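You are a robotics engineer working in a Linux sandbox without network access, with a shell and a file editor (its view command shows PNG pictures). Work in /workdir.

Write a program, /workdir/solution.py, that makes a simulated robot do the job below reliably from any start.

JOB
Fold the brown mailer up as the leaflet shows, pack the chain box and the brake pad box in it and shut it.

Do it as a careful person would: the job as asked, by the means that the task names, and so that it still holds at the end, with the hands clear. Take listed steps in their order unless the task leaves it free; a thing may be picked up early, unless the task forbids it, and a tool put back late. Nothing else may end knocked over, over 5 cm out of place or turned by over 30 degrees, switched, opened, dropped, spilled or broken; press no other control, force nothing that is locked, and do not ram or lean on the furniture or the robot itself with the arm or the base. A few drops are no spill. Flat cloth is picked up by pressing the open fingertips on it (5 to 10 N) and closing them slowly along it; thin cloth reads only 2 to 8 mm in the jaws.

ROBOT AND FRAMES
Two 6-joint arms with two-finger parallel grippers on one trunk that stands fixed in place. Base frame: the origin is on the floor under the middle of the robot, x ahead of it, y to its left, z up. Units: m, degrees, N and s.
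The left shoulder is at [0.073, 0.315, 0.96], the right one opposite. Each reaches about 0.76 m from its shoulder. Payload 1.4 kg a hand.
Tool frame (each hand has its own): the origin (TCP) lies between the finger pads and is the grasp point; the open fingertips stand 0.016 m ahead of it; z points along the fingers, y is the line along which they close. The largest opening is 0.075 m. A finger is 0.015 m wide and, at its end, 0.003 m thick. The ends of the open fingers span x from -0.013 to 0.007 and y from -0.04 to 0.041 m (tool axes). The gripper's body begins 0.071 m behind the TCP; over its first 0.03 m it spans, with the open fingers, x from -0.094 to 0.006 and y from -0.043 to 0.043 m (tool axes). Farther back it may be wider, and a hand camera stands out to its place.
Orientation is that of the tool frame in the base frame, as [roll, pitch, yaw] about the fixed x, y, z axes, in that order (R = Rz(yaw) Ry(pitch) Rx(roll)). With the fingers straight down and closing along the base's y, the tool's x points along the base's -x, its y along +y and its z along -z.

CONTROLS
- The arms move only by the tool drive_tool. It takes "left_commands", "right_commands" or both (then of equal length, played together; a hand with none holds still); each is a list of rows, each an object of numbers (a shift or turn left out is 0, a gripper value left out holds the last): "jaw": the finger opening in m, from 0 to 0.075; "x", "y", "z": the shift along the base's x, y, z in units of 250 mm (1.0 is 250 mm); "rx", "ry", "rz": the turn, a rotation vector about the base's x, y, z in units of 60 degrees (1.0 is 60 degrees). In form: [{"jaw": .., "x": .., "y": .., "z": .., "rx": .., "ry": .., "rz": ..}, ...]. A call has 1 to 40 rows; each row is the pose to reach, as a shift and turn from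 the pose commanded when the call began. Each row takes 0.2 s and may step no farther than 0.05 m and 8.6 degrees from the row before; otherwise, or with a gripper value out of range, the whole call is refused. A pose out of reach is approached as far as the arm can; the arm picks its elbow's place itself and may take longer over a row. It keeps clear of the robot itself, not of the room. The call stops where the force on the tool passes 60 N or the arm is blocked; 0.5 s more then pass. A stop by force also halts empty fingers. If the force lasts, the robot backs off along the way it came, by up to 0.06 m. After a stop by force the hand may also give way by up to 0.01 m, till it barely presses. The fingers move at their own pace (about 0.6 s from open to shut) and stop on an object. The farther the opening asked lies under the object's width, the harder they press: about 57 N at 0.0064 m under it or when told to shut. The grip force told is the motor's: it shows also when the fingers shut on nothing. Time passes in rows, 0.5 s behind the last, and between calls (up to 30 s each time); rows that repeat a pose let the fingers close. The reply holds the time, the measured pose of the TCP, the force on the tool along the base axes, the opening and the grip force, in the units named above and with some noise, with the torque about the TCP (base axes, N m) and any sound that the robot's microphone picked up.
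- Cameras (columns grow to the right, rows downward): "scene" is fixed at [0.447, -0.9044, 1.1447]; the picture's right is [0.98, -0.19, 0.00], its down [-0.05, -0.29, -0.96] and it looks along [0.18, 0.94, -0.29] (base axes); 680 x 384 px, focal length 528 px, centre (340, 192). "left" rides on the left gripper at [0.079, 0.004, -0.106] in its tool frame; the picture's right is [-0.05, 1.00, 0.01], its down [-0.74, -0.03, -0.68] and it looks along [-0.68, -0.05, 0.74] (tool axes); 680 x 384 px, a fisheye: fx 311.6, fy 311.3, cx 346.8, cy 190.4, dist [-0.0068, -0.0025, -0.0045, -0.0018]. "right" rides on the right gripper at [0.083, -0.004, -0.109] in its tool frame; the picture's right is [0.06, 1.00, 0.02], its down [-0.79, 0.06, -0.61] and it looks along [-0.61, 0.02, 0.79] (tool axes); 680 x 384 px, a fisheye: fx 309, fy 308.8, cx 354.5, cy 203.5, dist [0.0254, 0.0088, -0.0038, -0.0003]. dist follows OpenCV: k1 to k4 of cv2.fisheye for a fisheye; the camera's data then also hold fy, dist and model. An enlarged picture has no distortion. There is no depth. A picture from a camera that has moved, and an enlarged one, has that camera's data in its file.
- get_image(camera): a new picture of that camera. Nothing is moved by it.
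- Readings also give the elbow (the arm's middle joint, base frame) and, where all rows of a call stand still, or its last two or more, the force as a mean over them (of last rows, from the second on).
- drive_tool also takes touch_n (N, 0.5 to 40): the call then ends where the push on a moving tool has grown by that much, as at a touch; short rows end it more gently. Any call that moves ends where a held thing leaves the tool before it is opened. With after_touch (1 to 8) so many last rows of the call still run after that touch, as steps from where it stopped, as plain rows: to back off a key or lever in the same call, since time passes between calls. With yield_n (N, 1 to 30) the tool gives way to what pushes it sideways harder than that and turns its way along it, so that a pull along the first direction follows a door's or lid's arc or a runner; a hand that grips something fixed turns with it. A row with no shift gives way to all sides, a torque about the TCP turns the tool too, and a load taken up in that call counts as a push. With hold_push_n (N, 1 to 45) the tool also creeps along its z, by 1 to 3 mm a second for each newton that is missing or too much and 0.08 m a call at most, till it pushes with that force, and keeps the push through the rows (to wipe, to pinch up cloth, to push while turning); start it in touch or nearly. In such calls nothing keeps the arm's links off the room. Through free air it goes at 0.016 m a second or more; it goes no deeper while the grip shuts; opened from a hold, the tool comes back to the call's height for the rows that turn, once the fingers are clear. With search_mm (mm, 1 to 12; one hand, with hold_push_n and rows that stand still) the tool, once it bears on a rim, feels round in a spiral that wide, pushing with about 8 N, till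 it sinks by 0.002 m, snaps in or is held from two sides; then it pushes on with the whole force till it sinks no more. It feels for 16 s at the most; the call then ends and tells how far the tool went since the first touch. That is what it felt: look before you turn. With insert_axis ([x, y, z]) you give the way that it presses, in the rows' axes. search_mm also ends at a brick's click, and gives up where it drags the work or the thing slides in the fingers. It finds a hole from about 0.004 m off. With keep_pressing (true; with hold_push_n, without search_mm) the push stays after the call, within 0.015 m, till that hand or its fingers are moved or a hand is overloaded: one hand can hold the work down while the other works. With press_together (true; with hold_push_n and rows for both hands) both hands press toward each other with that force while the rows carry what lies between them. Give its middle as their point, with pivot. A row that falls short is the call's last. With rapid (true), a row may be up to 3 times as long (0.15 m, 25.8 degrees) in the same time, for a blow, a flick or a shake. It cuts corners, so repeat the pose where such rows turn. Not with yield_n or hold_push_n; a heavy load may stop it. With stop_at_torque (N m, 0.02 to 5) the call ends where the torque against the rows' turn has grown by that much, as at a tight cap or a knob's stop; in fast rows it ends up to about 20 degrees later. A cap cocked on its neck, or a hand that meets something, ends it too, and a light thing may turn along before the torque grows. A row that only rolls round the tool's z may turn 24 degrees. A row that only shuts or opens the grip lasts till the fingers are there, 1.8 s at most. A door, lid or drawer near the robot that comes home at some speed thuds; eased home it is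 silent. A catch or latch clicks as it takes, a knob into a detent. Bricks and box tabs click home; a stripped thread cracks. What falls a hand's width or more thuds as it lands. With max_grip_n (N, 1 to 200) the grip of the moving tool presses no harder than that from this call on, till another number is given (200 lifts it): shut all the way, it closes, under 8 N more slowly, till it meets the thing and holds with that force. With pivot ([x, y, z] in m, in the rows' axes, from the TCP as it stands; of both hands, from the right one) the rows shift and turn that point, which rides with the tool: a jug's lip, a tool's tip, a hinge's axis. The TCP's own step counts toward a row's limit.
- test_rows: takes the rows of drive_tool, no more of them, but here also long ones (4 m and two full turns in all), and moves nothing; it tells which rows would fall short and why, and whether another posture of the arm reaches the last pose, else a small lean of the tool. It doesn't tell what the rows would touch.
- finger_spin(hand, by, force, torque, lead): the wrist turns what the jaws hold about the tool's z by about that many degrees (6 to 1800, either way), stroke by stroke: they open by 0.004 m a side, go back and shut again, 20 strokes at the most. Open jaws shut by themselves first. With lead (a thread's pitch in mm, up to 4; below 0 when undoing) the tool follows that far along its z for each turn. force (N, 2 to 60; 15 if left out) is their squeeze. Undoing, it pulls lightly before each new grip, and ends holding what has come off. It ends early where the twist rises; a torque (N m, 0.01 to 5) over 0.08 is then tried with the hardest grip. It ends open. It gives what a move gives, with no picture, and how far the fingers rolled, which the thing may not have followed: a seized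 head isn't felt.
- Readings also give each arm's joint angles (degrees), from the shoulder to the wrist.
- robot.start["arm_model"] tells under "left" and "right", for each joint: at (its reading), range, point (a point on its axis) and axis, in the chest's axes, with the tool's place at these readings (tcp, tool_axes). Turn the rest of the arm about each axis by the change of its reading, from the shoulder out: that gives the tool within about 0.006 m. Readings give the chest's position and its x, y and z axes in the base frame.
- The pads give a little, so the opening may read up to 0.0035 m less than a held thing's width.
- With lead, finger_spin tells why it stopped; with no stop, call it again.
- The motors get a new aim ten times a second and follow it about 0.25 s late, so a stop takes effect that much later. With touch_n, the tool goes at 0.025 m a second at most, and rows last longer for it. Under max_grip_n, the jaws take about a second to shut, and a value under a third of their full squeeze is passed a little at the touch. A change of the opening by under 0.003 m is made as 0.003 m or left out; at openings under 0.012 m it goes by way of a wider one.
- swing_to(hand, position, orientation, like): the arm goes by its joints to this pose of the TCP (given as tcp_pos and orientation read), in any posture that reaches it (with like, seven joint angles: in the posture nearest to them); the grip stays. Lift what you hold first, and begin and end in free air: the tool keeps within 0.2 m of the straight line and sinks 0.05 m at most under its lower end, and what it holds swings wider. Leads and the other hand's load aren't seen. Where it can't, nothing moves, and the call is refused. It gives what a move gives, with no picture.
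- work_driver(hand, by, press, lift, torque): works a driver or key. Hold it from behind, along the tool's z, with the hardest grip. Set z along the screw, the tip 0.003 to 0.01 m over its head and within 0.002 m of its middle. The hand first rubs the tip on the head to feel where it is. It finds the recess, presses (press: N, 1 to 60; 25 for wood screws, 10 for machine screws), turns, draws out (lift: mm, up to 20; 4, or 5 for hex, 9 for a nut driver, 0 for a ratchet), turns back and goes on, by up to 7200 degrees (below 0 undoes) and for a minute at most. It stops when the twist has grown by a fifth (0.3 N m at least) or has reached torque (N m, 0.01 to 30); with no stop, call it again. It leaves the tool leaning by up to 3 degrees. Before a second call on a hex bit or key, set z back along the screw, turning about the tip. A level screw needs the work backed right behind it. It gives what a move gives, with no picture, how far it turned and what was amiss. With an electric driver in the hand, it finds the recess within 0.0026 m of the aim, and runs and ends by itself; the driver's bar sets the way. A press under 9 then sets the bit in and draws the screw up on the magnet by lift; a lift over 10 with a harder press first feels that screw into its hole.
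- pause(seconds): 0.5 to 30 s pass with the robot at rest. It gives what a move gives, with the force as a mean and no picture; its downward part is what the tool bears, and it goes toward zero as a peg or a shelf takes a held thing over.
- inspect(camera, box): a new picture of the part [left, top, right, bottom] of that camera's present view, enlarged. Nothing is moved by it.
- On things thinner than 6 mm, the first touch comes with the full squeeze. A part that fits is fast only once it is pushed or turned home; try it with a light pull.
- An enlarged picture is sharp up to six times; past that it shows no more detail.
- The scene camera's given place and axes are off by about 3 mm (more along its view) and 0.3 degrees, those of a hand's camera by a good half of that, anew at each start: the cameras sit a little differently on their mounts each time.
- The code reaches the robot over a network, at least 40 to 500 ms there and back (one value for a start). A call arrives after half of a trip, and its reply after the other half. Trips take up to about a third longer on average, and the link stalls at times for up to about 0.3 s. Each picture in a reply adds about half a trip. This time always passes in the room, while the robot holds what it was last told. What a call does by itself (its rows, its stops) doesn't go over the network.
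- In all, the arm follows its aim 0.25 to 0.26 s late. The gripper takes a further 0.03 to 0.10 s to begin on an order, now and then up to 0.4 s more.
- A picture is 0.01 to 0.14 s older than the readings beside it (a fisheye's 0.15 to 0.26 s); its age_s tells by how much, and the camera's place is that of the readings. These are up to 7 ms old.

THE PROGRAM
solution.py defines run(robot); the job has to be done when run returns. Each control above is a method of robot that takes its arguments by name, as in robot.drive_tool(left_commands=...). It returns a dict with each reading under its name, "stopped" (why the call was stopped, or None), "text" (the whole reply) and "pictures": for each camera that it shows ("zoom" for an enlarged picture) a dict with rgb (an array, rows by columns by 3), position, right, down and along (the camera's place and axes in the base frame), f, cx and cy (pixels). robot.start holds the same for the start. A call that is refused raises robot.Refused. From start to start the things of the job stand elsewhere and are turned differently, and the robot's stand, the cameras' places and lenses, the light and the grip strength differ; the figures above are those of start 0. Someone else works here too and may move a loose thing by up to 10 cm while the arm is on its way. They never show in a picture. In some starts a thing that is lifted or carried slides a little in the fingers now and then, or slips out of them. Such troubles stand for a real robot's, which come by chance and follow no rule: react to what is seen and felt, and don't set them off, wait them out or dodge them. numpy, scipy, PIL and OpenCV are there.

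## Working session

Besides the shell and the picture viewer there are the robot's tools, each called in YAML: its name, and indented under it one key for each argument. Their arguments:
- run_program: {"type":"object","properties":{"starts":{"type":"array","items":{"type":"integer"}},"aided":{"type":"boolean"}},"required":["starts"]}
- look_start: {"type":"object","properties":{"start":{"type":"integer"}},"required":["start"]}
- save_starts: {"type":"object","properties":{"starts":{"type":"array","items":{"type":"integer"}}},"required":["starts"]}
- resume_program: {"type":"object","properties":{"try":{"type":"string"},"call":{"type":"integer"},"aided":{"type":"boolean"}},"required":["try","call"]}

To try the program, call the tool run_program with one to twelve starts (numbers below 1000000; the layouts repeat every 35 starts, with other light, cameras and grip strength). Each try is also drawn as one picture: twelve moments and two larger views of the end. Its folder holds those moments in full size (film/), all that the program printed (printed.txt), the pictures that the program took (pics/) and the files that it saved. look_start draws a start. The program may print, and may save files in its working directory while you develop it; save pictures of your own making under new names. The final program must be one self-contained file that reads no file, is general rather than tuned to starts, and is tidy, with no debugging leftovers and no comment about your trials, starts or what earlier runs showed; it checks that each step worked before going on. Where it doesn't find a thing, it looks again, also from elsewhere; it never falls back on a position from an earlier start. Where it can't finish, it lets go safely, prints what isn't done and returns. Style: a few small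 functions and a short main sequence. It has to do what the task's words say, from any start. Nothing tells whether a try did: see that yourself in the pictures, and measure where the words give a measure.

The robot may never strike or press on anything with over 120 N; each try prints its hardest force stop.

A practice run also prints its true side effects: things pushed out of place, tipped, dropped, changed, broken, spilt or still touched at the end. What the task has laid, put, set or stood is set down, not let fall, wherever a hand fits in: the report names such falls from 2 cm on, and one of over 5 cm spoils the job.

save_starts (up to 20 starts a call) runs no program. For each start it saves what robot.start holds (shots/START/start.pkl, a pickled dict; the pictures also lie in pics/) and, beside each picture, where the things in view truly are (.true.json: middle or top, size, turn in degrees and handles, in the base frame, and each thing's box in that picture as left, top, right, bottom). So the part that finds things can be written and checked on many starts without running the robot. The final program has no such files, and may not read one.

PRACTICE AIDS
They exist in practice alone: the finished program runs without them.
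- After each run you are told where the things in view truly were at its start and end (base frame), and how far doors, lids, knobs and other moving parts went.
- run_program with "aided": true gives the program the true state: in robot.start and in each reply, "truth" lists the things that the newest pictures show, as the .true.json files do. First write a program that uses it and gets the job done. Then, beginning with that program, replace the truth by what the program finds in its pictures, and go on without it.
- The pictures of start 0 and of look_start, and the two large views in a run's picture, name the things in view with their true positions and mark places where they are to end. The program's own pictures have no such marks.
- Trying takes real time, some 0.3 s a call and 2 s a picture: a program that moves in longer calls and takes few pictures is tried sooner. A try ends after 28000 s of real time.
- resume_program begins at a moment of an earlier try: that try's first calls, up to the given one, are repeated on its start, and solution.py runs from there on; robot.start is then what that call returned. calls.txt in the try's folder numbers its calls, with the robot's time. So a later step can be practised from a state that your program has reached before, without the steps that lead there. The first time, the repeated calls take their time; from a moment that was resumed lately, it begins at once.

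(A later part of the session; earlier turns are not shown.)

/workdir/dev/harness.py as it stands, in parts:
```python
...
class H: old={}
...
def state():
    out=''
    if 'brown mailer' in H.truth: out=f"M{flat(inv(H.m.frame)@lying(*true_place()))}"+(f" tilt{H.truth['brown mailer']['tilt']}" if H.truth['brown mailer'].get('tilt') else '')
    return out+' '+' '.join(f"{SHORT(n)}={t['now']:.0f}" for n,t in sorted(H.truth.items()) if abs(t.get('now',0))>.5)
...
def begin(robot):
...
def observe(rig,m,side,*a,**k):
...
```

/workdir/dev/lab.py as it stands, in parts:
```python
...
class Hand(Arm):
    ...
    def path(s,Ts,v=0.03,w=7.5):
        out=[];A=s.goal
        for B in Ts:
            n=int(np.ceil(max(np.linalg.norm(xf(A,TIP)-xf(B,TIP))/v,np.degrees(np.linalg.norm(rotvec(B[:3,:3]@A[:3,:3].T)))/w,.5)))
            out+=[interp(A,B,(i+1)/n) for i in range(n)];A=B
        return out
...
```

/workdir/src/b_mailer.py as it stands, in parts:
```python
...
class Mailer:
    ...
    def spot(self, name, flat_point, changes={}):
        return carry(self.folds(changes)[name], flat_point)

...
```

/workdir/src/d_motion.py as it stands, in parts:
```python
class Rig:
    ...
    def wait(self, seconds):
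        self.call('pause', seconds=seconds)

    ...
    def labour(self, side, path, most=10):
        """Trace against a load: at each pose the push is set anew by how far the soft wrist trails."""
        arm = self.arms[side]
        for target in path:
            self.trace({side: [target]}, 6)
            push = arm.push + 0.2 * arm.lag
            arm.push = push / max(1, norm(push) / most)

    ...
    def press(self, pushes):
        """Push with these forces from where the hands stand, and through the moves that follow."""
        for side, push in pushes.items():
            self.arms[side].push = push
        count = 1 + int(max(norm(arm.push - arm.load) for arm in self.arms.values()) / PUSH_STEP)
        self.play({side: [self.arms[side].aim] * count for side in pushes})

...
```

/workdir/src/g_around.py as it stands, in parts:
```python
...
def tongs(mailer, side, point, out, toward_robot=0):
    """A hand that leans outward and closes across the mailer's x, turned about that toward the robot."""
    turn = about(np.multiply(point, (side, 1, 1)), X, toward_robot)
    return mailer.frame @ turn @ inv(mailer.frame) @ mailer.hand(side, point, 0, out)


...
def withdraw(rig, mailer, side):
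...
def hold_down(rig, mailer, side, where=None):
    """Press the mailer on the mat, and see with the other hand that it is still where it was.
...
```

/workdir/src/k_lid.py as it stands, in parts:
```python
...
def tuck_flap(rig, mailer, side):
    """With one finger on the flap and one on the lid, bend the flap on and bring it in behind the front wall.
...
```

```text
truly, parts that move: brown mailer left front ear turns from 90 (shut) to 0 (open) degrees: -0 at the start, -13.8 to 143.9 on the way, 89.5 at the end; brown mailer right front ear turns from 90 (shut) to 0 (open) degrees: -0 at the start, -13.8 to 140.7 on the way, 89.5 at the end; brown mailer front wall turns from 90 (shut) to 0 (open) degrees: 0 at the start, 0 to 141.6 on the way, 89.2 at the end; brown mailer left outer wall turns from 90 (shut) to 0 (open) degrees: -0 at the start, -1.5 to 90.4 on the way, 89.6 at the end; brown mailer left wall top turns from 90 (shut) to 0 (open) degrees: 0 at the start, -0.6 to 99.9 on the way, 80.4 at the end; brown mailer right outer wall turns from 90 (shut) to 0 (open) degrees: -0 at the start, -0 to 91.6 on the way, 89.6 at the end; brown mailer left inner wall turns from 90 (shut) to 0 (open) degrees: 0 at the start, -0.6 to 110.1 on the way, 98.8 at the end; brown mailer right wall top turns from 90 (shut) to 0 (open) degrees: 0 at the start, -0.3 to 88 on the way, 80.1 at the end
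reached S20 @645

start 84: the program ran to its end; ended at 1441 s after 658 calls; force stops 0; side effects: none; picture: runs/102_start84/film.png
truly, at the start (base frame, m): brown mailer middle [0.383, -0.099, 0.745], turned -51.0 degrees; chain box middle [0.36, 0.234, 0.753], turned 178.0 degrees; brown mailer inside top [0.386, -0.097, 0.746], turned -51.0 degrees; brake pad box middle [0.279, -0.382, 0.752], turned 62.0 degrees; brown mailer left inner wall middle [0.261, 0.052, 0.745], turned to 0.0 degrees (shut 90.0, open 0.0); brown mailer left wall top middle [0.283, 0.026, 0.745], turned to 0.0 degrees (shut 90.0, open 0.0); brown mailer left outer wall middle [0.305, -0.002, 0.745], turned to -0.0 degrees (shut 90.0, open 0.0); brown mailer right front ear middle [0.388, -0.241, 0.745], turned to -0.0 degrees (shut 90.0, open 0.0); brown mailer left front ear middle [0.246, -0.063, 0.745], turned to -0.0 degrees (shut 90.0, open 0.0); brown mailer left back ear middle [0.377, 0.042, 0.745], turned to 0.0 degrees (shut 90.0, open 0.0); brown mailer front wall middle [0.316, -0.153, 0.745], turned to 0.0 degrees (shut 90.0, open 0.0); brown mailer right outer wall middle [0.461, -0.197, 0.745], turned to -0.0 degrees (shut 90.0, open 0.0); brown mailer right wall top middle [0.483, -0.224, 0.745], turned to 0.0 degrees (shut 90.0, open 0.0); brown mailer right inner wall middle [0.504, -0.251, 0.745], turned to 0.0 degrees (shut 90.0, open 0.0); brown mailer left lid wing middle [0.449, 0.089, 0.745], turned to 0.0 degrees (shut 90.0, open 0.0); brown mailer back wall middle [0.45, -0.046, 0.745], turned to -0.0 degrees (shut 90.0, open 0.0)
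truly, at the end (base frame, m): brown mailer middle [0.412, -0.009, 0.745], turned -80.0 degrees; chain box middle [0.426, -0.004, 0.756], turned 98.0 degrees; brake pad box middle [0.422, -0.005, 0.774], turned 99.0 degrees; brown mailer left wall top middle [0.396, 0.08, 0.808], turned to 84.6 degrees (shut 90.0, open 0.0); brown mailer left outer wall middle [0.396, 0.083, 0.776], turned to 89.6 degrees (shut 90.0, open 0.0); brown mailer left inner wall middle [0.397, 0.077, 0.777], turned to 95.5 degrees (shut 90.0, open 0.0); brown mailer left lid wing middle [0.399, 0.07, 0.782], turned to 94.9 degrees (shut 90.0, open 0.0); brown mailer right wall top middle [0.428, -0.097, 0.808], turned to 82.3 degrees (shut 90.0, open 0.0); brown mailer right lid wing middle [0.428, -0.087, 0.782], turned to 94.8 degrees (shut 90.0, open 0.0); brown mailer right outer wall middle [0.429, -0.101, 0.776], turned to 89.6 degrees (shut 90.0, open 0.0); brown mailer right inner wall middle [0.428, -0.094, 0.778], turned to 97.0 degrees (shut 90.0, open 0.0); brown mailer lid middle [0.412, -0.008, 0.805], turned to 91.4 degrees (shut 90.0, open 0.0); brown mailer tuck flap middle [0.362, -0.018, 0.775], turned to 88.2 degrees (shut 90.0, open 0.0); brown mailer front wall middle [0.359, -0.018, 0.776], turned to 89.2 degrees (shut 90.0, open 0.0); brown mailer back wall middle [0.465, 0.001, 0.776], turned to 91.2 degrees (shut 90.0, open 0.0); red towel middle [0.59, 0.452, 0.759], its own corners [[0.625, 0.392, 0.744], [0.682, 0.466, 0.744], [0.501, 0.482, 0.744], [0.515, 0.322, 0.744]], 35% lying open
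truly, parts that move: brown mailer left inner wall turns from 90 (shut) to 0 (open) degrees: 0 at the start, -0.3 to 109.3 on the way, 95.5 at the end; brown mailer left wall top turns from 90 (shut) to 0 (open) degrees: 0 at the start, -0.5 to 100.1 on the way, 84.6 at the end; brown mailer left outer wall turns from 90 (shut) to 0 (open) degrees: -0 at the start, -1.7 to 90.4 on the way, 89.6 at the end; brown mailer right front ear turns from 90 (shut) to 0 (open) degrees: -0 at the start, -14 to 144.9 on the way, 89.5 at the end; brown mailer left front ear turns from 90 (shut) to 0 (open) degrees: -0 at the start, -14 to 143.8 on the way, 89.5 at the end; brown mailer left back ear turns from 90 (shut) to 0 (open) degrees: 0 at the start, -9 to 140.9 on the way, 89.5 at the end; brown mailer front wall turns from 90 (shut) to 0 (open) degrees: 0 at the start, 0 to 141.7 on the way, 89.2 at the end; brown mailer right outer wall turns from 90 (shut) to 0 (open) degrees: -0 at the start, -0 to 90.6 on the way, 89.6 at the end
reached S20 @658
```

```bash
cd /workdir; dev/ov 102; sed -n '/^S18/,$p' runs/102_start78/log.txt | cut -c1-200
```

```text
== 102_start73
== 102_start74
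S19   >>#661 stopped in row 4 (right hand): the held thing left the tool; the commanded pose is now the measured one
== 102_start75
S2   >>#112 heard: thud
S12   >>#419 stopped in row 3 (left hand): the held thing left the tool; the commanded pose is now the measured one
== 102_start76
== 102_start77
S19   >>#668 stopped in row 4 (right hand): the held thing left the tool; the commanded pose is now the measured one
== 102_start78
S12   not done @444 [429.9   1.6 -86.8] M[-4.7  0.5 -0.3] tilt2 bw=88 fw=88 liw=1 lwt=2 lw=1 rbe=90 rfe=90 riw=98 row=90 rwt=82 rw=1
S12   not done @538 [ 459.1 -126.7  -82.9] M[ 3.  -0.5 -0.2] bw=89 fw=88 lfe=85 lw=1 rbe=90 rfe=90 riw=91 row=90 rwt=88 rw=1 tf=-1
S13   trouble @612 the holding hand slipped off
S13   not done @637 [394.6 -49.2 -66. ] M[-1.6 -2.1 -1.1] lbe=90 liw=98 low=90 lwt=81 lw=-1 l=-1 rfe=90 riw=86 row=90 rwt=93 rw=-2 tf=-1
S19   >>#828 stopped in row 1 (right hand): the held thing left the tool; the commanded pose is now the measured one
S19   not done @859 [368.4 -29.2 -55. ] M[-1.8 -1.6 -1. ] lbe=90 liw=86 low=90 lwt=93 lw=95 l=40 rfe=90 riw=87 row=90 rwt=92 rw=96 tf=67
S19   not done @878 [337.4 -65.  -31.9] M[-2.   0.5 -0.2] lbe=90 liw=86 low=90 lwt=93 lw=95 l=40 rfe=90 riw=87 row=90 rwt=92 rw=96 tf=66
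S19   >>#885 left hand OOR: row 2 (row 2: the arm would meet the robot's body; short by 0.008 m and 0.0 degrees)
S19   >>#886 left hand OOR: row 1 (row 1: the arm would meet the robot's body; short by 0.012 m and 2.0 degrees)
S19   trouble @886 a move fell short (out of reach)
S19   >>#901 left hand OOR: row 1 (row 1: the arm would meet the robot's body; short by 0.005 m and 0.0 degrees)
S19   >>#902 left hand OOR: row 1 (row 1: the arm would meet the robot's body; short by 0.012 m and 2.0 degrees)
S19   trouble @902 a move fell short (out of reach)
S19   >>#917 left hand OOR: row 1 (row 1: the arm would meet the robot's body; short by 0.004 m and 0.0 degrees)
S19   >>#918 left hand OOR: row 1 (row 1: the arm would meet the robot's body; short by 0.012 m and 2.0 degrees)
S19   trouble @918 a move fell short (out of reach)
== 102_start79
== 102_start80
S12   not done @456 [422.5  17.5 -85.6] M[0.2 0.2 0.5] liw=100 low=90 lwt=79 lw=1 rbe=90 rfe=90 riw=98 row=90 rwt=81 rw=1
== 102_start81
== 102_start82
== 102_start83
== 102_start84
S18 @787 folding the tuck flap
  #794 see[ 2.2 -1.6  0.2] l=-1/-1 lw=95/95 rw=100/96 
  #809 see[ 0.5 -0.1 -0.1] l=-3/-1 tf=55/54 lw=95/95 rw=100/96 
S19 @809 shutting the lid
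  #815 see[ 3.4 -1.9  0.2] l=-3/-1 tf=55/54 lw=95/95 rw=100/96 
  >>#828 stopped in row 1 (right hand): the held thing left the tool; the commanded pose is now the measured one
  #859 see[ 2.3 -0.6  1. ] l=42/40 tf=61/67 lw=95/95 rw=100/96 
  not done @859 [368.4 -29.2 -55. ] M[-1.8 -1.6 -1. ] lbe=90 liw=86 low=90 lwt=93 lw=95 l=40 rfe=90 riw=87 row=90 rwt=92 rw=96 tf=67
  #863 see[ 2. -0.  1.] l=42/40 tf=61/67 lw=95/95 rw=100/96 
  #878 see[ 1.4 -1.5  0.2] l=42/40 tf=62/66 lw=95/95 rw=100/96 
  not done @878 [337.4 -65.  -31.9] M[-2.   0.5 -0.2] lbe=90 liw=86 low=90 lwt=93 lw=95 l=40 rfe=90 riw=87 row=90 rwt=92 rw=96 tf=66
  #882 see[ 1.8 -0.5 -0.1] l=42/40 tf=62/66 lw=95/95 rw=100/96 
  >>#885 left hand OOR: row 2 (row 2: the arm would meet the robot's body; short by 0.008 m and 0.0 degrees)
  >>#886 left hand OOR: row 1 (row 1: the arm would meet the robot's body; short by 0.012 m and 2.0 degrees)
  trouble @886 a move fell short (out of reach)
  #898 see[ 2.6 -1.5  0.5] l=43/40 tf=63/66 lw=95/95 rw=100/96 
  >>#901 left hand OOR: row 1 (row 1: the arm would meet the robot's body; short by 0.005 m and 0.0 degrees)
  >>#902 left hand OOR: row 1 (row 1: the arm would meet the robot's body; short by 0.012 m and 2.0 degrees)
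  trouble @902 a move fell short (out of reach)
  #914 see[ 1.4 -1.6  0.4] l=42/40 tf=64/66 lw=95/95 rw=100/96 
  >>#917 left hand OOR: row 1 (row 1: the arm would meet the robot's body; short by 0.004 m and 0.0 degrees)
  >>#918 left hand OOR: row 1 (row 1: the arm would meet the robot's body; short by 0.012 m and 2.0 degrees)
  trouble @918 a move fell short (out of reach)
```

View /workdir/runs/102_start78/film.png

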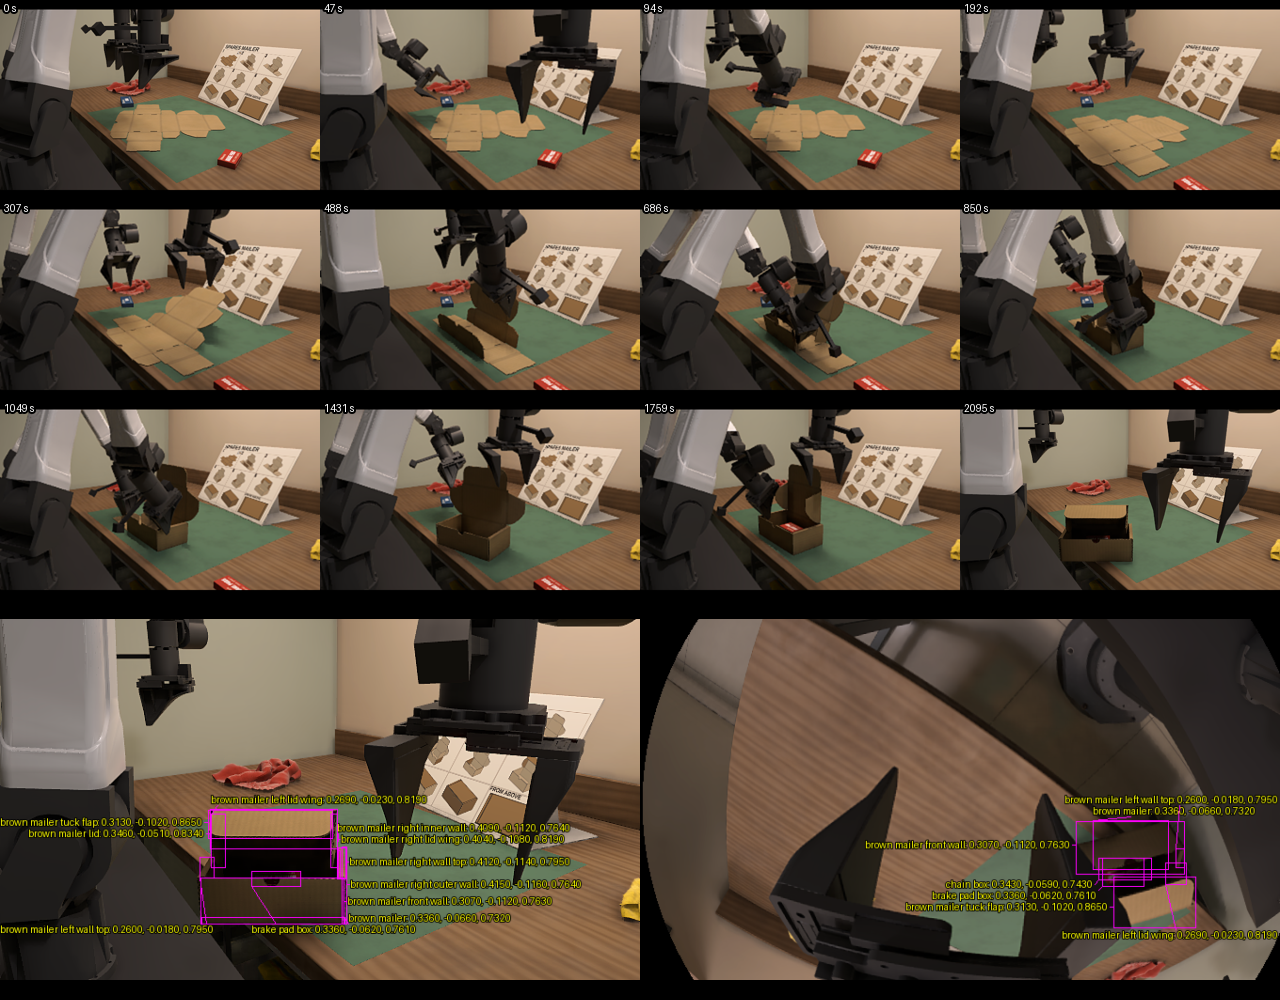

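```bash
cd /workdir; cat dev/tr; dev/tr 809 860 102_start78 | cut -c1-210
```

```text
#!/bin/bash
# tr [first last] : trace lines of the newest run that changed something
d=$(ls -d /workdir/runs/* | tail -1); [ -n "$3" ] && d=/workdir/runs/$3
cut -d' ' -f1,3- $d/trace.txt | grep -v '^#[0-9]* | $' | awk -v a=${1:-0} -v b=${2:-99999} '{n=substr($1,2)+0; if(n>=a&&n<=b)print}'
#810 L[-186 -14 130] e[-1 1 0] w6 R[195 -2 265] e[1 2 1] w75 | 
#811 L[-89 2 67] e[2 2 3] w6 | M[404 -9 -83]
#812 L[-92 -8 55] e[-1 -8 -10] p[7 0 -28] w7 | lwt=94 liw=86
#813 R[153 6 200] e[1 1 0] w75 | 
#816 L[-97 -10 55] e[-1 -8 -10] p[7 0 -28] w7 R[186 -14 129] e[1 1 -1] w50 | 
#817 R[16 62 208] e[1 1 0] w50 | 
#818 R[15 52 200] e[0 2 -1] w50 | 
#819 R[14 33 195] e[-1 0 2] w50 | l=4
#820 R[14 25 185] e[-1 0 0] p[0 -1 0] w50 | tf=64 l=7 bw=91
#821 R[15 21 177] e[0 -1 1] p[0 -1 0] w50 | tf=71 l=8
#822 R[15 20 169] e[0 -2 3] p[0 -1 0] w50 | tf=81
#823 R[15 19 159] e[0 -4 2] p[0 0 -1] w50 | tf=94
#824 R[13 15 139] e[-2 3 3] p[0 0 -1] w50 | tf=106 l=12
#825 R[13 1 128] e[-2 1 1] p[1 0 -2] w50 | tf=110 l=24
#826 R[15 -7 118] e[0 0 0] p[1 0 -3] w48 | tf=112 l=33
#827 R[15 -14 110] e[0 -1 -1] p[1 0 -3] w49 | l=40
#828 L[-89 -2 63] e[7 0 -1] p[7 0 -28] w6 R[15 -14 108] e[-1 0 0] p[2 0 -4] w49 | M[405 -13 -83] tf=114 l=42
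#828 >> stopped in row 1 (right hand): the held thing left the tool; the commanded pose is now the measured one
#829 L[-136 -42 25] e[-39 -40 -40] p[7 0 -28] w6 R[18 -16 104] e[3 -2 -4] p[2 0 -4] w48 | l=46
#831 R[17 -16 103] e[2 -1 -4] p[1 1 -3] w48 | l=48
#832 R[18 -15 103] e[3 0 -3] p[0 1 -3] w48 | 
#833 R[18 -16 102] e[3 0 -2] p[0 1 -3] w48 | M[408 -15 -83] tf=113
#834 R[17 -19 98] e[2 0 -2] p[-1 1 -3] w48 | l=52
#835 R[15 -19 97] e[0 2 0] p[-1 2 -3] w48 | M[410 -13 -83] tf=111 l=54
#836 R[15 -20 93] e[0 1 1] p[-2 2 -3] w48 | l=57
#837 R[15 -23 88] e[0 0 0] p[-2 2 -4] w48 | tf=108 l=61
#838 R[15 -26 79] e[0 -1 -1] p[-2 2 -4] w48 | l=67
#839 L[-97 -3 63] e[-1 -1 -1] w6 | 
#840 L[-184 -15 128] e[1 0 -2] w6 | 
#841 L[-185 -15 131] e[0 0 1] w0 | tf=107
#843 L[-62 3 122] e[0 -1 1] w0 | 
#844 L[-62 -9 105] e[0 0 -1] w0 | 
#845 L[-61 -13 98] e[1 0 1] w0 | 
#846 L[-59 -10 94] e[3 7 6] w0 | 
#847 L[-60 -12 93] e[2 5 5] w0 R[49 -44 104] e[2 -1 -3] w47 | M[407 -14 -81] tf=104
#848 R[189 -16 127] e[4 -1 -3] w47 | 
#849 L[-67 -28 75] e[-5 -8 -4] p[-1 -1 -1] w0 | M[367 -28 -56] l=40 tf=67
#850 L[-64 -21 69] e[-2 0 0] p[0 0 -1] w0 | 
#851 L[-66 -21 65] e[-4 0 -4] p[0 0 -8] w0 | 
#853 L[-63 -21 68] e[-1 0 -1] w0 | 
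#854 L[-185 -16 130] e[0 -1 0] w0 | 
#856 R[153 3 198] e[2 -1 -1] w75 | 
#857 R[152 4 199] e[0 0 -1] w75 | 
```

```bash
cd /workdir; sed -n '/^S12/,/^S14/p' runs/102_start78/log.txt | cut -c1-200
```

```text
S12 @388 locking the left inner wall
  #395 see[ 2.6 -0.5  0.8] lfe=86/84 lbe=87/83 rw=1/1 
  #410 see[ 0.9 -1.4  0.9] lfe=86/85 lbe=87/83 lw=33/1 low=16/8 lwt=-10/2 liw=1/1 rw=1/1 
  #427 see[ 0.8 -3.1  0.5] lfe=86/85 lbe=87/83 lw=33/1 low=20/12 lwt=-6/2 liw=-6/1 rw=1/1 
  #444 see[-0.2 -4.7  0.3] lfe=86/85 lbe=87/83 lw=33/1 low=21/13 lwt=-6/2 liw=-9/1 rw=1/1 
  not done @444 [429.9   1.6 -86.8] M[-4.7  0.5 -0.3] tilt2 bw=88 fw=88 liw=1 lwt=2 lw=1 rbe=90 rfe=90 riw=98 row=90 rwt=82 rw=1
  #448 see[2.  0.8 0.8] lfe=86/84 lbe=87/83 lw=33/1 low=21/13 lwt=-6/2 liw=-9/1 rw=1/1 
  #465 see[ 2.  -2.9  1. ] lfe=86/85 lbe=87/83 lw=33/1 low=21/11 lwt=-7/2 liw=-6/1 rw=1/1 
  #482 see[ 1.7 -7.2  1.2] lfe=86/85 lbe=87/83 lw=33/1 low=20/12 lwt=-7/2 liw=-9/1 rw=1/1 
  #499 see[0.8 1.5 1. ] lfe=86/85 lbe=87/83 lw=33/1 low=23/12 lwt=-1/2 liw=-10/1 rw=1/1 
  #538 see[0.1 3.  0.2] lfe=86/85 lbe=87/85 lw=-5/1 low=74/51 lwt=94/12 liw=80/1 rw=1/1 
  not done @538 [ 459.1 -126.7  -82.9] M[ 3.  -0.5 -0.2] bw=89 fw=88 lfe=85 lw=1 rbe=90 rfe=90 riw=91 row=90 rwt=88 rw=1 tf=-1
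  #542 see[ 2.4  3.5 -0.5] lfe=86/85 lbe=87/85 lw=-5/1 low=74/51 lwt=94/12 liw=80/1 rw=1/1 
  #552 see[ 1.7 -0.7  1.4] lfe=86/85 lbe=87/85 lw=-5/1 low=74/51 lwt=94/12 liw=80/1 rw=1/1 
  #555 see[0.7 1.7 0.7] lfe=86/85 lbe=87/85 lw=-5/1 low=74/50 lwt=94/11 liw=80/1 rw=1/1 
  #562 see[ 4.1 -0.2  1. ] lfe=86/85 lbe=87/85 lw=-5/1 low=74/51 lwt=94/12 liw=80/1 rw=1/1 
  >>#602 heard: click, click
  #609 see[ 0.3 -0.3  0.4] lw=-5/1 rw=1/1 
S13 @609 pressing the side walls home
  trouble @612 the holding hand slipped off
  #623 see[ 2.6 -1.6  0.7] lw=-5/-0 rw=1/1 
  #637 see[ 2.6 -0.6  1.1] lw=-5/-1 rw=1/-2 
  not done @637 [394.6 -49.2 -66. ] M[-1.6 -2.1 -1.1] lbe=90 liw=98 low=90 lwt=81 lw=-1 l=-1 rfe=90 riw=86 row=90 rwt=93 rw=-2 tf=-1
  #641 see[ 4.3 -0.5  0.6] lw=-5/-1 rw=1/-2 
  #651 see[ 3.  -1.5  0.5] lw=-5/-1 rw=1/-2 
  #665 see[ 2.9 -0.4  0.7] lw=-5/-1 rw=1/-2 
S14 @665 packing the chain box
```

```bash
cd /workdir; for r in 73 74 79 83; do a=$(grep '^S13' runs/102_start$r/log.txt | sed 's/.*@\([0-9]*\).*/\1/'); echo == $r; dev/tr $((a+3)) $((a+11)) 102_start$r | grep -E 'p\[|wt=' | cut -c1-150; done; echo; for r in runs/096_*; do echo -n "${r##*start}: "; for k in lwt rwt; do grep -o "$k=[0-9]*" $r/trace.txt | tail -1 | tr '\n' ' '; done; done; echo; dev/tr 500 534 102_start78 | cut -c1-150
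```

```text
== 73
#473 L[-95 -10 52] e[-4 -9 -12] p[7 0 -28] w7 | lw=-5 l=-5 tilt=0
#476 R[93 -9 56] e[2 -9 -8] p[-7 0 -28] w5 | rw=-3
== 74
#467 L[-90 -7 55] e[1 -7 -9] p[7 0 -28] w4 | 
#470 R[92 -1 57] e[1 -1 -7] p[-7 0 -28] w5 | 
== 79
#470 L[-91 -7 57] e[0 -7 -7] p[7 0 -28] w4 | M[430 -2 -88] l=-2
#473 R[91 -4 58] e[0 -4 -6] p[-7 0 -28] w5 | 
== 83
#443 L[-93 -6 55] e[-2 -6 -9] p[7 0 -28] w4 | 
#446 R[93 -3 56] e[2 -3 -8] p[-7 0 -28] w5 | 

60: lwt=92 rwt=93 61: lwt=90 rwt=93 62: lwt=92 rwt=93 63: lwt=93 rwt=93 64: lwt=90 rwt=92 65: lwt=90 rwt=95 66: lwt=92 rwt=93 67: lwt=95 rwt=94 68: lwt=92 rwt=92 69: lwt=93 rwt=92 70: lwt=92 rwt=92 72: lwt=92 rwt=92 
#500 L[-185 -15 129] e[0 0 -1] w0 R[95 -23 43] e[-3 -2 -5] p[0 0 -15] w9 | 
#501 L[-240 -11 6] e[0 -1 0] w0 | 
#502 L[-218 -10 6] e[0 0 0] w0 | 
#503 L[-204 -11 6] e[0 -1 0] w0 | 
#504 L[-190 -10 5] e[0 0 -1] w0 | low=15
#505 L[-171 -10 6] e[-1 0 0] w0 | liw=3 lwt=4 low=22
#506 L[-171 -10 9] e[-1 0 -2] w0 | rwt=85
#507 L[-167 -10 26] e[0 0 -1] w0 | M[429 5 -87] low=25
#508 L[-160 -11 41] e[1 -1 -1] p[0 0 1] w0 | liw=5 lwt=7 low=30
#509 L[-153 -10 51] e[1 0 -1] p[0 0 1] w10 | riw=94 low=35
#510 L[-144 -9 57] e[0 1 -1] p[0 0 1] w20 R[96 -24 43] e[-2 -3 -5] p[0 0 -15] w9 | lwt=4 liw=2 low=48
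#511 L[-131 -9 64] e[1 1 2] p[0 0 2] w32 | low=63 lfe=86 lbe=87
#512 L[-117 -10 64] e[1 0 2] p[0 0 1] w42 | low=76
#513 L[-100 -11 66] e[1 -1 1] p[0 0 1] w42 | low=89 lfe=89 lbe=89
#514 L[-91 -9 68] e[-2 1 0] p[0 0 1] w32 R[99 -23 43] e[2 -2 -5] p[0 0 -15] w9 | M[431 0 -87] lwt=6
#515 L[-90 -10 70] e[0 0 1] p[0 -1 1] w26 | 
#516 L[-89 -8 65] e[-2 2 -1] p[0 -1 1] w25 R[103 -24 43] e[5 -3 -5] p[0 0 -15] w9 | M[432 -6 -88] tilt=0
#517 L[-86 -7 64] e[-1 3 2] p[0 -1 2] w25 R[107 -23 43] e[9 -2 -5] p[0 0 -15] w9 | M[434 -11 -88] rwt=87
#518 L[-81 -3 66] e[3 7 8] p[0 -2 2] w25 R[112 -23 43] e[14 -2 -5] p[0 0 -15] w9 | M[437 -17 -90] lwt=11 riw=93
#519 L[-86 -10 57] e[-3 0 7] p[0 -4 0] w25 | lwt=14 liw=8
#520 L[-89 -10 63] e[-1 0 -3] w26 R[111 -23 43] e[13 -2 -5] p[0 0 -15] w9 | lwt=4 liw=1 low=85
#521 L[-83 -10 64] e[2 0 2] p[0 0 1] w26 | low=90
#522 L[-81 -3 65] e[3 7 8] w25 R[113 -23 43] e[15 -2 -5] p[0 0 -15] w9 | M[440 -19 -92] lwt=10
#523 L[-92 -18 47] e[-9 -8 -3] p[-1 -2 -1] w25 R[112 -23 43] e[14 -2 -5] p[0 0 -15] w9 | M[438 -17 -91] lwt=12 liw=8
#524 L[-93 -18 41] e[-9 -8 0] p[1 0 -1] w25 | lwt=16
#525 L[-89 -11 36] e[-5 -1 4] p[3 1 -1] w25 R[115 -22 43] e[17 -1 -5] p[0 0 -15] w9 | M[441 -21 -92] lwt=23 liw=3
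#526 L[-84 -2 30] e[-1 8 8] p[4 2 -2] w25 R[120 -23 43] e[22 -2 -5] p[0 0 -15] w10 | M[443 -28 -93] rwt=90 riw=91 lwt=27 lbe=91
#527 L[-88 -11 19] e[-3 -1 -3] w25 R[114 -24 42] e[16 -3 -6] p[0 0 -15] w9 | M[438 -20 -91] lwt=12 liw=1
#528 L[-89 -12 19] e[-4 -2 -3] w25 R[111 -18 47] e[13 3 -1] w9 | M[439 -18 -90]
#529 R[104 -21 46] e[6 0 -2] w30 | M[438 -21 -90] low=89 lbe=89
#530 L[-87 -12 19] e[-2 -2 -3] w26 R[185 -15 129] e[0 0 -1] w30 | M[454 -98 -84] low=51 lfe=85 lbe=85 l=-0
#531 L[-89 -11 22] e[0 -1 0] w26 | M[455 -105 -83]
#532 L[-88 -10 21] e[1 0 -1] w0 | 
#534 L[-88 -10 21] e[1 0 -1] w74 | M[459 -130 -83]
```

```bash
cd /workdir; sed -n '/^def press_home/,/^# ---/p' old/src_096/j_sides.py; for r in runs/096_* runs/102_*; do a=$(grep -E '^S(19|20) .*shutting' $r/log.txt | sed 's/.*@\([0-9]*\).*/\1/'); [ -z "$a" ] && continue; echo -n "${r##*start}: "; dev/tr $a $((a+45)) ${r##*/} | awk '{if(match($0,/ l=[0-9-]+/))l=substr($0,RSTART+3,RLENGTH-3); if(match($0,/M\[[^]]*\]/))printf "%s@%s ",substr($0,RSTART+1,RLENGTH-1),l}' | tail -c 150; echo; done
```

```text
def press_home(rig, mailer, side):
    """Press on a side wall's top, so that its tabs go right down in their slots."""
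    approach(rig, mailer, side, finger(mailer, side, (89, -5, 65), 0, 25), 0)
    rig.press({side: -30 * Z})
    rig.wait(8)
    borne = rig.arms[side].force[2] > 15
    observe(rig, mailer, side)
    return borne


60: [406 -4 -88]@68 
61: 
62: [422 4 -84]@23 [424 2 -85]@46 [426 1 -86]@55 [433 3 -84]@67 
63: 
64: [417 -8 -85]@68 
66: [419 -6 -87]@66 
68: [419 -2 -85]@68 
69: [414 4 -85]@67 [414 2 -84]@67 
70: [412 -5 -85]@40 [411 -7 -85]@69 [410 -10 -84]@69 
72: 
73: 
74: [408 -2 -87]@32 [408 -5 -84]@67 [405 -5 -82]@67 
75: [408 -5 -86]@67 
76: 
77: [418 3 -82]@37 [416 2 -82]@68 [417 1 -79]@64 
78: [404 -9 -83]@ [405 -13 -83]@42 [408 -15 -83]@48 [410 -13 -83]@54 [407 -14 -81]@67 [367 -28 -56]@40 
79: [422 -4 -87]@66 
80: [423 23 -86]@65 [425 22 -86]@65 [423 20 -86]@68 
81: [402 6 -88]@66 [402 4 -87]@68 
82: [406 2 -91]@44 [404 1 -92]@64 [402 1 -92]@67 [403 -2 -90]@67 
83: [420 0 -86]@64 [423 0 -84]@68 
84: [415 -6 -81]@39 [415 -9 -80]@68 
```

```bash
cd /workdir; dev/tr 660 676 102_start77 | cut -c1-170; sed -n '/^S12/,/^S13/p' runs/102_start80/log.txt | cut -c1-160;  dev/tr 425 452 102_start80 | cut -c1-120 | tail -16
```

```text
#660 R[16 -28 78] e[1 -3 -2] p[-3 2 -6] w48 | l=64
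#661 L[-91 -2 66] e[1 -2 2] w6 | tf=117
#662 L[-186 -16 130] e[-1 -1 0] w6 | 
#663 L[-185 -15 130] e[0 0 0] w0 | 
#664 L[-62 4 122] e[0 0 1] w0 | 
#665 L[-63 -9 107] e[-1 0 1] w0 | 
#666 L[-62 -14 99] e[0 0 3] w0 | 
#667 L[-60 -14 93] e[2 3 5] p[0 0 -1] w0 R[16 -31 76] e[1 -6 -5] p[-3 2 -6] w48 | M[416 2 -82] tf=115 l=68
#668 L[-58 -11 96] e[4 7 8] p[0 0 -1] w0 R[26 -34 87] e[-21 9 -20] w48 | M[417 1 -79] tf=105 l=64
#668 >> stopped in row 4 (right hand): the held thing left the tool; the commanded pose is now the measured one
#669 L[-59 -14 91] e[3 4 3] p[0 -1 -2] w0 R[47 -41 107] e[1 2 0] w48 | l=68
#670 R[186 -15 130] e[1 0 0] w48 | 
#671 L[-62 -20 79] e[0 0 0] p[0 -1 -2] w0 | l=79 tf=99
#672 L[-63 -22 68] e[-1 -1 -1] p[0 -1 -2] w0 | l=89 tf=90
#673 L[-67 -26 64] e[-5 -5 -5] p[0 0 -8] w0 | l=91 tf=88
#675 L[-62 -21 69] e[0 0 0] w0 | 
#676 L[-185 -16 130] e[0 -1 0] w0 | 
S12 @378 locking the left inner wall
  #385 see[-0.   2.   0.7] lfe=88/86 lbe=82/81 rw=-1/1 
  #400 see[-1.4  0.6  0.1] lfe=88/86 lbe=82/81 low=2/-0 lwt=20/22 liw=1/0 rw=-1/1 
  #456 see[-0.2  0.2 -0.5] lfe=88/89 lbe=82/89 low=90/90 lwt=81/79 liw=87/100 rw=-1/1 
  not done @456 [422.5  17.5 -85.6] M[0.2 0.2 0.5] liw=100 low=90 lwt=79 lw=1 rbe=90 rfe=90 riw=98 row=90 rwt=81 rw=1
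  #460 see[-0.3  2.1 -0.1] lfe=88/89 lbe=82/89 low=90/90 lwt=81/79 liw=87/100 rw=-1/1 
  #463 see[-1.5  1.4 -0.7] lfe=88/90 lbe=82/90 low=90/90 lwt=81/79 liw=87/100 rw=-1/1 
  #470 see[-1.   1.1 -0.8] lfe=88/89 lbe=82/89 low=90/89 lwt=81/79 liw=87/100 rw=-1/1 
  >>#505 heard: click, click
  #512 see[-0.1 -0.1  0.4] rw=-1/1 
S13 @512 pressing the side walls home
#436 L[-91 -20 14] e[-2 -10 -8] p[0 0 -35] w8 | 
#437 L[-89 -8 25] e[1 3 3] w8 | 
#438 L[-90 -9 24] e[0 1 2] w12 | M[424 15 -85]
#439 L[-89 -9 24] e[0 1 2] w9 | 
#440 L[-94 -21 12] e[-4 -11 -10] p[0 0 -35] w9 | 
#441 L[-95 -21 12] e[-6 -11 -10] p[0 0 -35] w9 | M[423 17 -85] liw=108 lwt=72
#442 L[-90 -8 23] e[-1 2 1] w9 | 
#444 L[-94 -21 12] e[-4 -11 -10] p[0 0 -35] w9 | 
#445 L[-95 -21 12] e[-5 -11 -10] p[0 0 -35] w9 | 
#446 L[-90 -9 24] e[-1 1 2] w9 | 
#447 L[-90 -10 23] e[-1 0 1] w13 | liw=103 lwt=77
#448 L[-90 -10 23] e[-1 0 2] w9 | 
#449 L[-94 -23 11] e[-5 -13 -10] p[0 0 -35] w9 | lwt=78
#450 L[-95 -24 11] e[-6 -13 -11] p[0 0 -35] w9 | M[421 18 -85]
#451 L[-91 -11 23] e[-2 0 1] w9 | M[423 17 -85]
#452 L[-89 -10 23] e[1 0 1] w75 | liw=100
```

```bash
cd /workdir; ls runs | sed -n '/^06[2-7]/p' | tr '\n' ' '; for r in 064 065; do ls runs/$r*; tail -22 runs/$r*/trace.txt | cut -d' ' -f1,3- | cut -c1-140; done
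```

```text
062_start1 063_start1 064_start1 065_start1 066_start1 067_start1 calls.txt
ck.pkl
film
film.png
pics
printed.txt
s000.png
s001.png
solution.py
trace.txt
#433 R[18 -13 102] e[-2 25 20] p[3 -2 0] w53 | M[403 -27 -88] tf=113 l=35
#434 R[19 -36 86] e[-1 8 6] p[4 -6 -3] w67 | tf=98 l=50
#435 R[28 -78 60] e[8 -27 -16] p[4 -8 -4] w75 | M[381 -36 -92] tf=63 fw=91 l=85
#436 R[24 -75 61] e[4 -22 -11] p[3 -6 -3] w75 | M[383 -32 -92] tf=59
#437 R[21 -68 63] e[1 -13 -5] p[3 -4 -2] w75 | 
#438 R[19 -59 62] e[-1 -3 -1] p[3 -2 -1] w75 | 
#439 R[19 -58 62] e[-1 -2 -1] p[0 0 -6] w75 | 
#440 R[19 -60 59] e[-1 -4 -4] p[0 0 -12] w75 | 
#441 R[23 -63 54] e[3 -7 -9] p[0 0 -20] w75 | 
#442 | 
#443 R[17 -54 64] e[-3 2 2] w75 | tf=70
#444 R[183 -20 127] e[-2 -4 -3] w75 | l=52 tf=78
#445 | 
#446 | 
#447 | 
calls.txt
ck.pkl
film
film.png
printed.txt
solution.py
trace.txt
#408 L[-183 -17 127] e[0 -2 -3] w75 R[186 -19 128] e[1 -4 -2] w50 | 
#409 R[25 61 208] e[0 -4 -1] w50 | 
#410 R[26 48 199] e[1 -2 -2] w50 | l=1
#411 R[24 33 193] e[-1 1 0] w50 | tf=56 l=6 bw=91
#412 R[23 26 185] e[-2 1 1] w50 | tf=62 l=8
#413 R[23 23 176] e[-2 0 0] w50 | tf=70 l=10
#414 R[25 23 169] e[0 -1 2] p[1 0 0] w50 | tf=81
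#415 R[24 25 162] e[-1 -4 1] p[1 0 0] w50 | tf=92
#416 R[24 33 157] e[-1 -1 2] p[2 1 0] w50 | tf=105 l=7
#417 R[24 37 141] e[-1 -2 0] p[2 2 0] w39 | tf=122 l=4
#418 R[26 42 138] e[1 1 1] p[2 2 -1] w30 | tf=141
#419 R[28 47 133] e[3 2 -2] p[3 3 -1] w24 | tf=151 l=-0
#420 R[28 48 133] e[3 4 -2] p[3 3 -1] w24 | 
#421 R[28 45 135] e[3 5 -4] p[2 3 -1] w35 | tf=136 l=-2
```

```bash
cd /workdir; cat > solution.py <<'E'
import sys;sys.path.insert(0,'/workdir/dev')
from harness import *
def run(robot):
    rig,mailer=begin(robot);H.cheat=False;side=RIGHT
    hold_down(rig, mailer, -side)
    mailer.hoped = {LID: 91, FLAP: 88}
    tuck_flap(rig, mailer, side)
    for lid, jaw, turn in ((68, 52, 25), (71, 57, 14), (75, 62, 4), (80, 62, 0), (85, 62, 0), (90, 62, 0)):
        tip = mailer.spot(LID, (15, 183, -2), {LID: lid})
        rig.arms[side].jaw = jaw
        rig.labour(side, [tongs(mailer, side, tip - rot(X, turn) @ Y * jaw / 2, 45, turn)])
    rig.press({side: -9 * Z})
    rig.wait(20)
    withdraw(rig, mailer, side)
    withdraw(rig, mailer, -side)
    rig.wait(5)
    observe(rig, mailer, side)
    print(mailer.angles[LID],state())
E
```

```text
(no output)
```

resume_program:
  try: "102_start78"
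  call: 809
  aided: true

```text
start 78: the program ran to its end; ended at 1928 s after 54 calls; force stops 0; side effects: none; picture: runs/103_start78/film.png
truly, at the start (base frame, m): brown mailer middle [0.462, 0.122, 0.732], turned -120.0 degrees; chain box middle [0.503, 0.391, 0.74], turned 71.0 degrees; brown mailer inside top [0.465, 0.12, 0.733], turned -120.0 degrees; brake pad box middle [0.515, -0.239, 0.739], turned 27.0 degrees; brown mailer front wall middle [0.389, 0.165, 0.732], turned to 0.0 degrees (shut 90.0, open 0.0); brown mailer right inner wall middle [0.364, -0.045, 0.732], turned to 0.0 degrees (shut 90.0, open 0.0); brown mailer left front ear middle [0.447, 0.263, 0.732], turned to -0.0 degrees (shut 90.0, open 0.0); brown mailer right wall top middle [0.381, -0.016, 0.732], turned to 0.0 degrees (shut 90.0, open 0.0); brown mailer right outer wall middle [0.399, 0.015, 0.732], turned to -0.0 degrees (shut 90.0, open 0.0); brown mailer left outer wall middle [0.525, 0.23, 0.732], turned to -0.0 degrees (shut 90.0, open 0.0); brown mailer right front ear middle [0.332, 0.067, 0.732], turned to -0.0 degrees (shut 90.0, open 0.0); brown mailer right back ear middle [0.477, -0.018, 0.732], turned to 0.0 degrees (shut 90.0, open 0.0); brown mailer left wall top middle [0.543, 0.26, 0.732], turned to 0.0 degrees (shut 90.0, open 0.0); brown mailer left inner wall middle [0.56, 0.29, 0.732], turned to 0.0 degrees (shut 90.0, open 0.0); brown mailer back wall middle [0.536, 0.079, 0.732], turned to -0.0 degrees (shut 90.0, open 0.0); brown mailer left back ear middle [0.592, 0.178, 0.732], turned to 0.0 degrees (shut 90.0, open 0.0)
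truly, at the end (base frame, m): brown mailer middle [0.407, -0.015, 0.732], turned -83.0 degrees; chain box middle [0.422, -0.016, 0.743], turned -84.0 degrees; brown mailer inside top [0.411, -0.015, 0.733], turned -83.0 degrees; brake pad box middle [0.416, -0.012, 0.761], turned 96.0 degrees; brown mailer left wall top middle [0.396, 0.074, 0.795], turned to 82.7 degrees (shut 90.0, open 0.0); brown mailer left outer wall middle [0.395, 0.077, 0.764], turned to 89.6 degrees (shut 90.0, open 0.0); brown mailer left front ear middle [0.366, 0.07, 0.762], turned to 89.5 degrees (shut 90.0, open 0.0); brown mailer left inner wall middle [0.396, 0.07, 0.765], turned to 96.6 degrees (shut 90.0, open 0.0); brown mailer left lid wing middle [0.398, 0.064, 0.77], turned to 94.8 degrees (shut 90.0, open 0.0); brown mailer left back ear middle [0.425, 0.078, 0.762], turned to 89.5 degrees (shut 90.0, open 0.0); brown mailer right wall top middle [0.417, -0.105, 0.795], turned to 92.0 degrees (shut 90.0, open 0.0); brown mailer right lid wing middle [0.417, -0.094, 0.77], turned to 95.9 degrees (shut 90.0, open 0.0); brown mailer right outer wall middle [0.418, -0.108, 0.764], turned to 89.6 degrees (shut 90.0, open 0.0); brown mailer right inner wall middle [0.417, -0.101, 0.764], turned to 87.3 degrees (shut 90.0, open 0.0); brown mailer right back ear middle [0.447, -0.101, 0.762], turned to 89.5 degrees (shut 90.0, open 0.0); brown mailer right front ear middle [0.387, -0.109, 0.762], turned to 89.5 degrees (shut 90.0, open 0.0)
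truly, parts that move: brown mailer front wall turns from 90 (shut) to 0 (open) degrees: 0 at the start, 0 to 140.2 on the way, 89.3 at the end; brown mailer right inner wall turns from 90 (shut) to 0 (open) degrees: 0 at the start, 0 to 104.9 on the way, 87.3 at the end; brown mailer left front ear turns from 90 (shut) to 0 (open) degrees: -0 at the start, -10.9 to 142.3 on the way, 89.5 at the end; brown mailer right wall top turns from 90 (shut) to 0 (open) degrees: 0 at the start, -0.3 to 98.5 on the way, 92 at the end; brown mailer right outer wall turns from 90 (shut) to 0 (open) degrees: -0 at the start, -0 to 91.3 on the way, 89.6 at the end; brown mailer left outer wall turns from 90 (shut) to 0 (open) degrees: -0 at the start, -2.1 to 90.5 on the way, 89.6 at the end; brown mailer right front ear turns from 90 (shut) to 0 (open) degrees: -0 at the start, -10.9 to 146.7 on the way, 89.5 at the end; brown mailer right back ear turns from 90 (shut) to 0 (open) degrees: 0 at the start, -7.1 to 141 on the way, 89.5 at the end
resume mismatch 0.3
90.2877029289027 M[-2.6 -1.1 -0.5] lbe=90 lfe=90 liw=97 low=90 lwt=83 lw=95 rbe=90 rfe=90 riw=87 row=90 rwt=92 rw=96
```

```bash
cd /workdir; dev/tr 826 860 | cut -c1-170
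```

```text
#826 L[-95 -10 57] e[1 -5 -7] p[7 0 -28] w5 R[185 -15 129] e[0 0 0] w50 | 
#827 R[15 63 208] e[0 1 0] w50 | 
#828 R[16 51 200] e[1 1 -1] w50 | 
#829 R[13 34 193] e[-2 1 1] w50 | l=4
#830 R[15 25 185] e[0 0 0] w50 | tf=63 l=7 bw=91
#831 R[15 22 177] e[0 0 1] p[0 -1 0] w50 | tf=71 l=9
#832 R[15 20 168] e[0 -2 2] p[0 -1 0] w50 | tf=81
#833 R[15 19 159] e[0 -4 2] p[0 0 -1] w50 | tf=93
#834 R[14 14 140] e[-1 3 4] p[1 0 -1] w50 | tf=105 l=12
#835 R[15 0 128] e[0 0 1] p[1 0 -2] w50 | tf=109 l=24
#836 R[15 -9 118] e[0 -1 0] p[1 0 -3] w48 | M[407 -13 -83] tf=111 l=34
#837 R[16 -14 110] e[1 -2 -1] p[1 0 -3] w48 | l=41
#838 R[17 -16 106] e[2 -2 -1] p[1 0 -3] w48 | tf=113 l=44
#840 R[17 -16 104] e[2 -1 -2] p[1 1 -4] w48 | 
#842 R[17 -17 102] e[2 0 -2] p[0 2 -4] w48 | l=47
#843 R[17 -18 98] e[2 0 -2] p[0 3 -4] w48 | tf=115 l=51
#844 R[17 -20 94] e[2 1 -2] p[0 3 -5] w48 | l=54
#845 R[17 -21 90] e[2 0 -3] p[-1 3 -5] w48 | l=57
#846 R[17 -23 85] e[2 1 -2] p[-1 4 -5] w48 | l=61
#847 R[17 -24 79] e[2 1 -2] p[-2 4 -5] w48 | l=66
#848 R[16 -22 82] e[1 8 1] p[-2 4 -5] w52 | tf=113 l=63
#849 R[16 -24 84] e[1 11 2] p[-2 3 -6] w57 | tf=105
#850 R[16 -30 81] e[1 10 -2] p[-3 2 -8] w62 | l=69
#851 R[16 -40 74] e[0 1 -5] p[-4 0 -9] w62 | tf=96 l=82
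#852 R[14 -42 70] e[-1 0 -4] p[-4 -1 -9] w62 | l=86 tf=93
#853 R[14 -44 65] e[-1 0 -3] p[-5 -1 -9] w62 | l=91 tf=88
#854 R[17 -42 64] e[2 1 -4] p[0 0 -9] w62 | 
#856 R[15 -41 67] e[0 2 -1] w62 | 
#857 R[185 -14 130] e[0 1 0] w62 | 
#858 L[-92 -2 68] e[5 2 3] w6 | 
#859 L[-186 -15 128] e[-1 0 -2] w6 | 
```

```bash
cd /workdir; for r in runs/096_* runs/102_*; do echo -n "${r##*start}: "; grep 'tuck_flap' $r/trace.txt | awk '{if(match($0,/R\[.* w[0-9]+/)){s=substr($0,RSTART,RLENGTH);sub(/.* w/,"",s); if(s!=p)printf "w%s ",s; p=s}; if(match($0,/tf=[0-9]+/)){t=substr($0,RSTART+3,RLENGTH-3)+0; if(t>m)m=t}} END{printf "tf%d ",m}'; grep -c 'tuck_flap.*go_on' $r/trace.txt | tr '\n' ' '; grep 'left the' $r/trace.txt | cut -d' ' -f1 | tr '\n' ' '; grep 'tuck_flap' $r/trace.txt | tail -1 | cut -d' ' -f1,3-11; done
```

```text
60: w50 w49 w46 tf118 0 #661 R[17 -27 77] e[2 -1 -3] p[-2 4 -5]
61: w50 w49 w48 w46 tf115 0 #645 #655 R[16 -26 78] e[1 -1 -2] p[-3 3 -5]
62: w50 w48 tf116 0 #740 #742 #747 R[16 -27 78] e[1 -1 -3] p[-4 4 -4]
63: w50 w49 w48 tf118 0 #702 #720 #712 R[16 -27 79] e[1 -2 -1] p[-1 1 -4]
64: w50 w49 w48 tf115 0 #644 #652 R[16 -25 79] e[1 0 -2] p[-3 4 -4]
65: tf0 0 66: w50 w47 w48 w47 tf116 0 #679 R[16 -26 78] e[1 -1 -2] p[-3 5 -5]
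67: tf0 0 #526 68: w50 w48 w47 tf114 0 #669 R[17 -24 78] e[2 1 -2] p[-2 5 -5]
69: w50 w47 tf113 0 #657 R[17 -25 78] e[2 0 -2] p[-1 4 -6]
70: w50 w47 w48 w47 w48 tf120 0 #668 #680 R[12 -25 81] e[-3 0 1] p[-3 3 -5]
72: w50 w48 w47 tf116 0 #726 R[17 -24 79] e[2 1 -2] p[-3 4 -5]
73: w50 w48 w47 tf115 0 #656 R[16 -25 79] e[1 0 -1] p[-3 5 -5]
74: w50 w49 w48 tf120 0 #661 #653 R[16 -27 77] e[1 -2 -3] p[-2 2 -6]
75: w50 w47 w48 tf121 0 #419 #633 R[14 -25 80] e[-1 0 0] p[-4 3 -5]
76: w50 w48 w47 w48 tf118 0 #669 R[14 -26 81] e[-1 0 1] p[-3 4 -5]
77: w50 w49 w48 tf122 0 #668 #660 R[16 -28 78] e[1 -3 -2] p[-3 2 -6]
78: w50 w48 w49 w48 tf114 0 #828 #838 R[15 -26 79] e[0 -1 -1] p[-2 2 -4]
79: w50 w48 w47 tf116 0 #653 R[16 -25 79] e[1 0 -2] p[-1 4 -4]
80: w50 w47 tf118 0 #698 R[19 -23 80] e[4 2 -1] p[3 3 -1]
81: w50 w48 tf114 0 #653 R[17 -23 80] e[2 3 0] p[3 3 -1]
82: w50 w48 w47 tf125 0 #684 R[16 -27 77] e[1 -2 -3] p[0 -3 -2]
83: w50 w48 w47 tf116 0 #626 R[18 -24 81] e[3 2 0] p[-2 5 -4]
84: w50 w49 w48 tf118 0 #639 R[16 -24 79] e[1 1 -1] p[2 0 -1]
```

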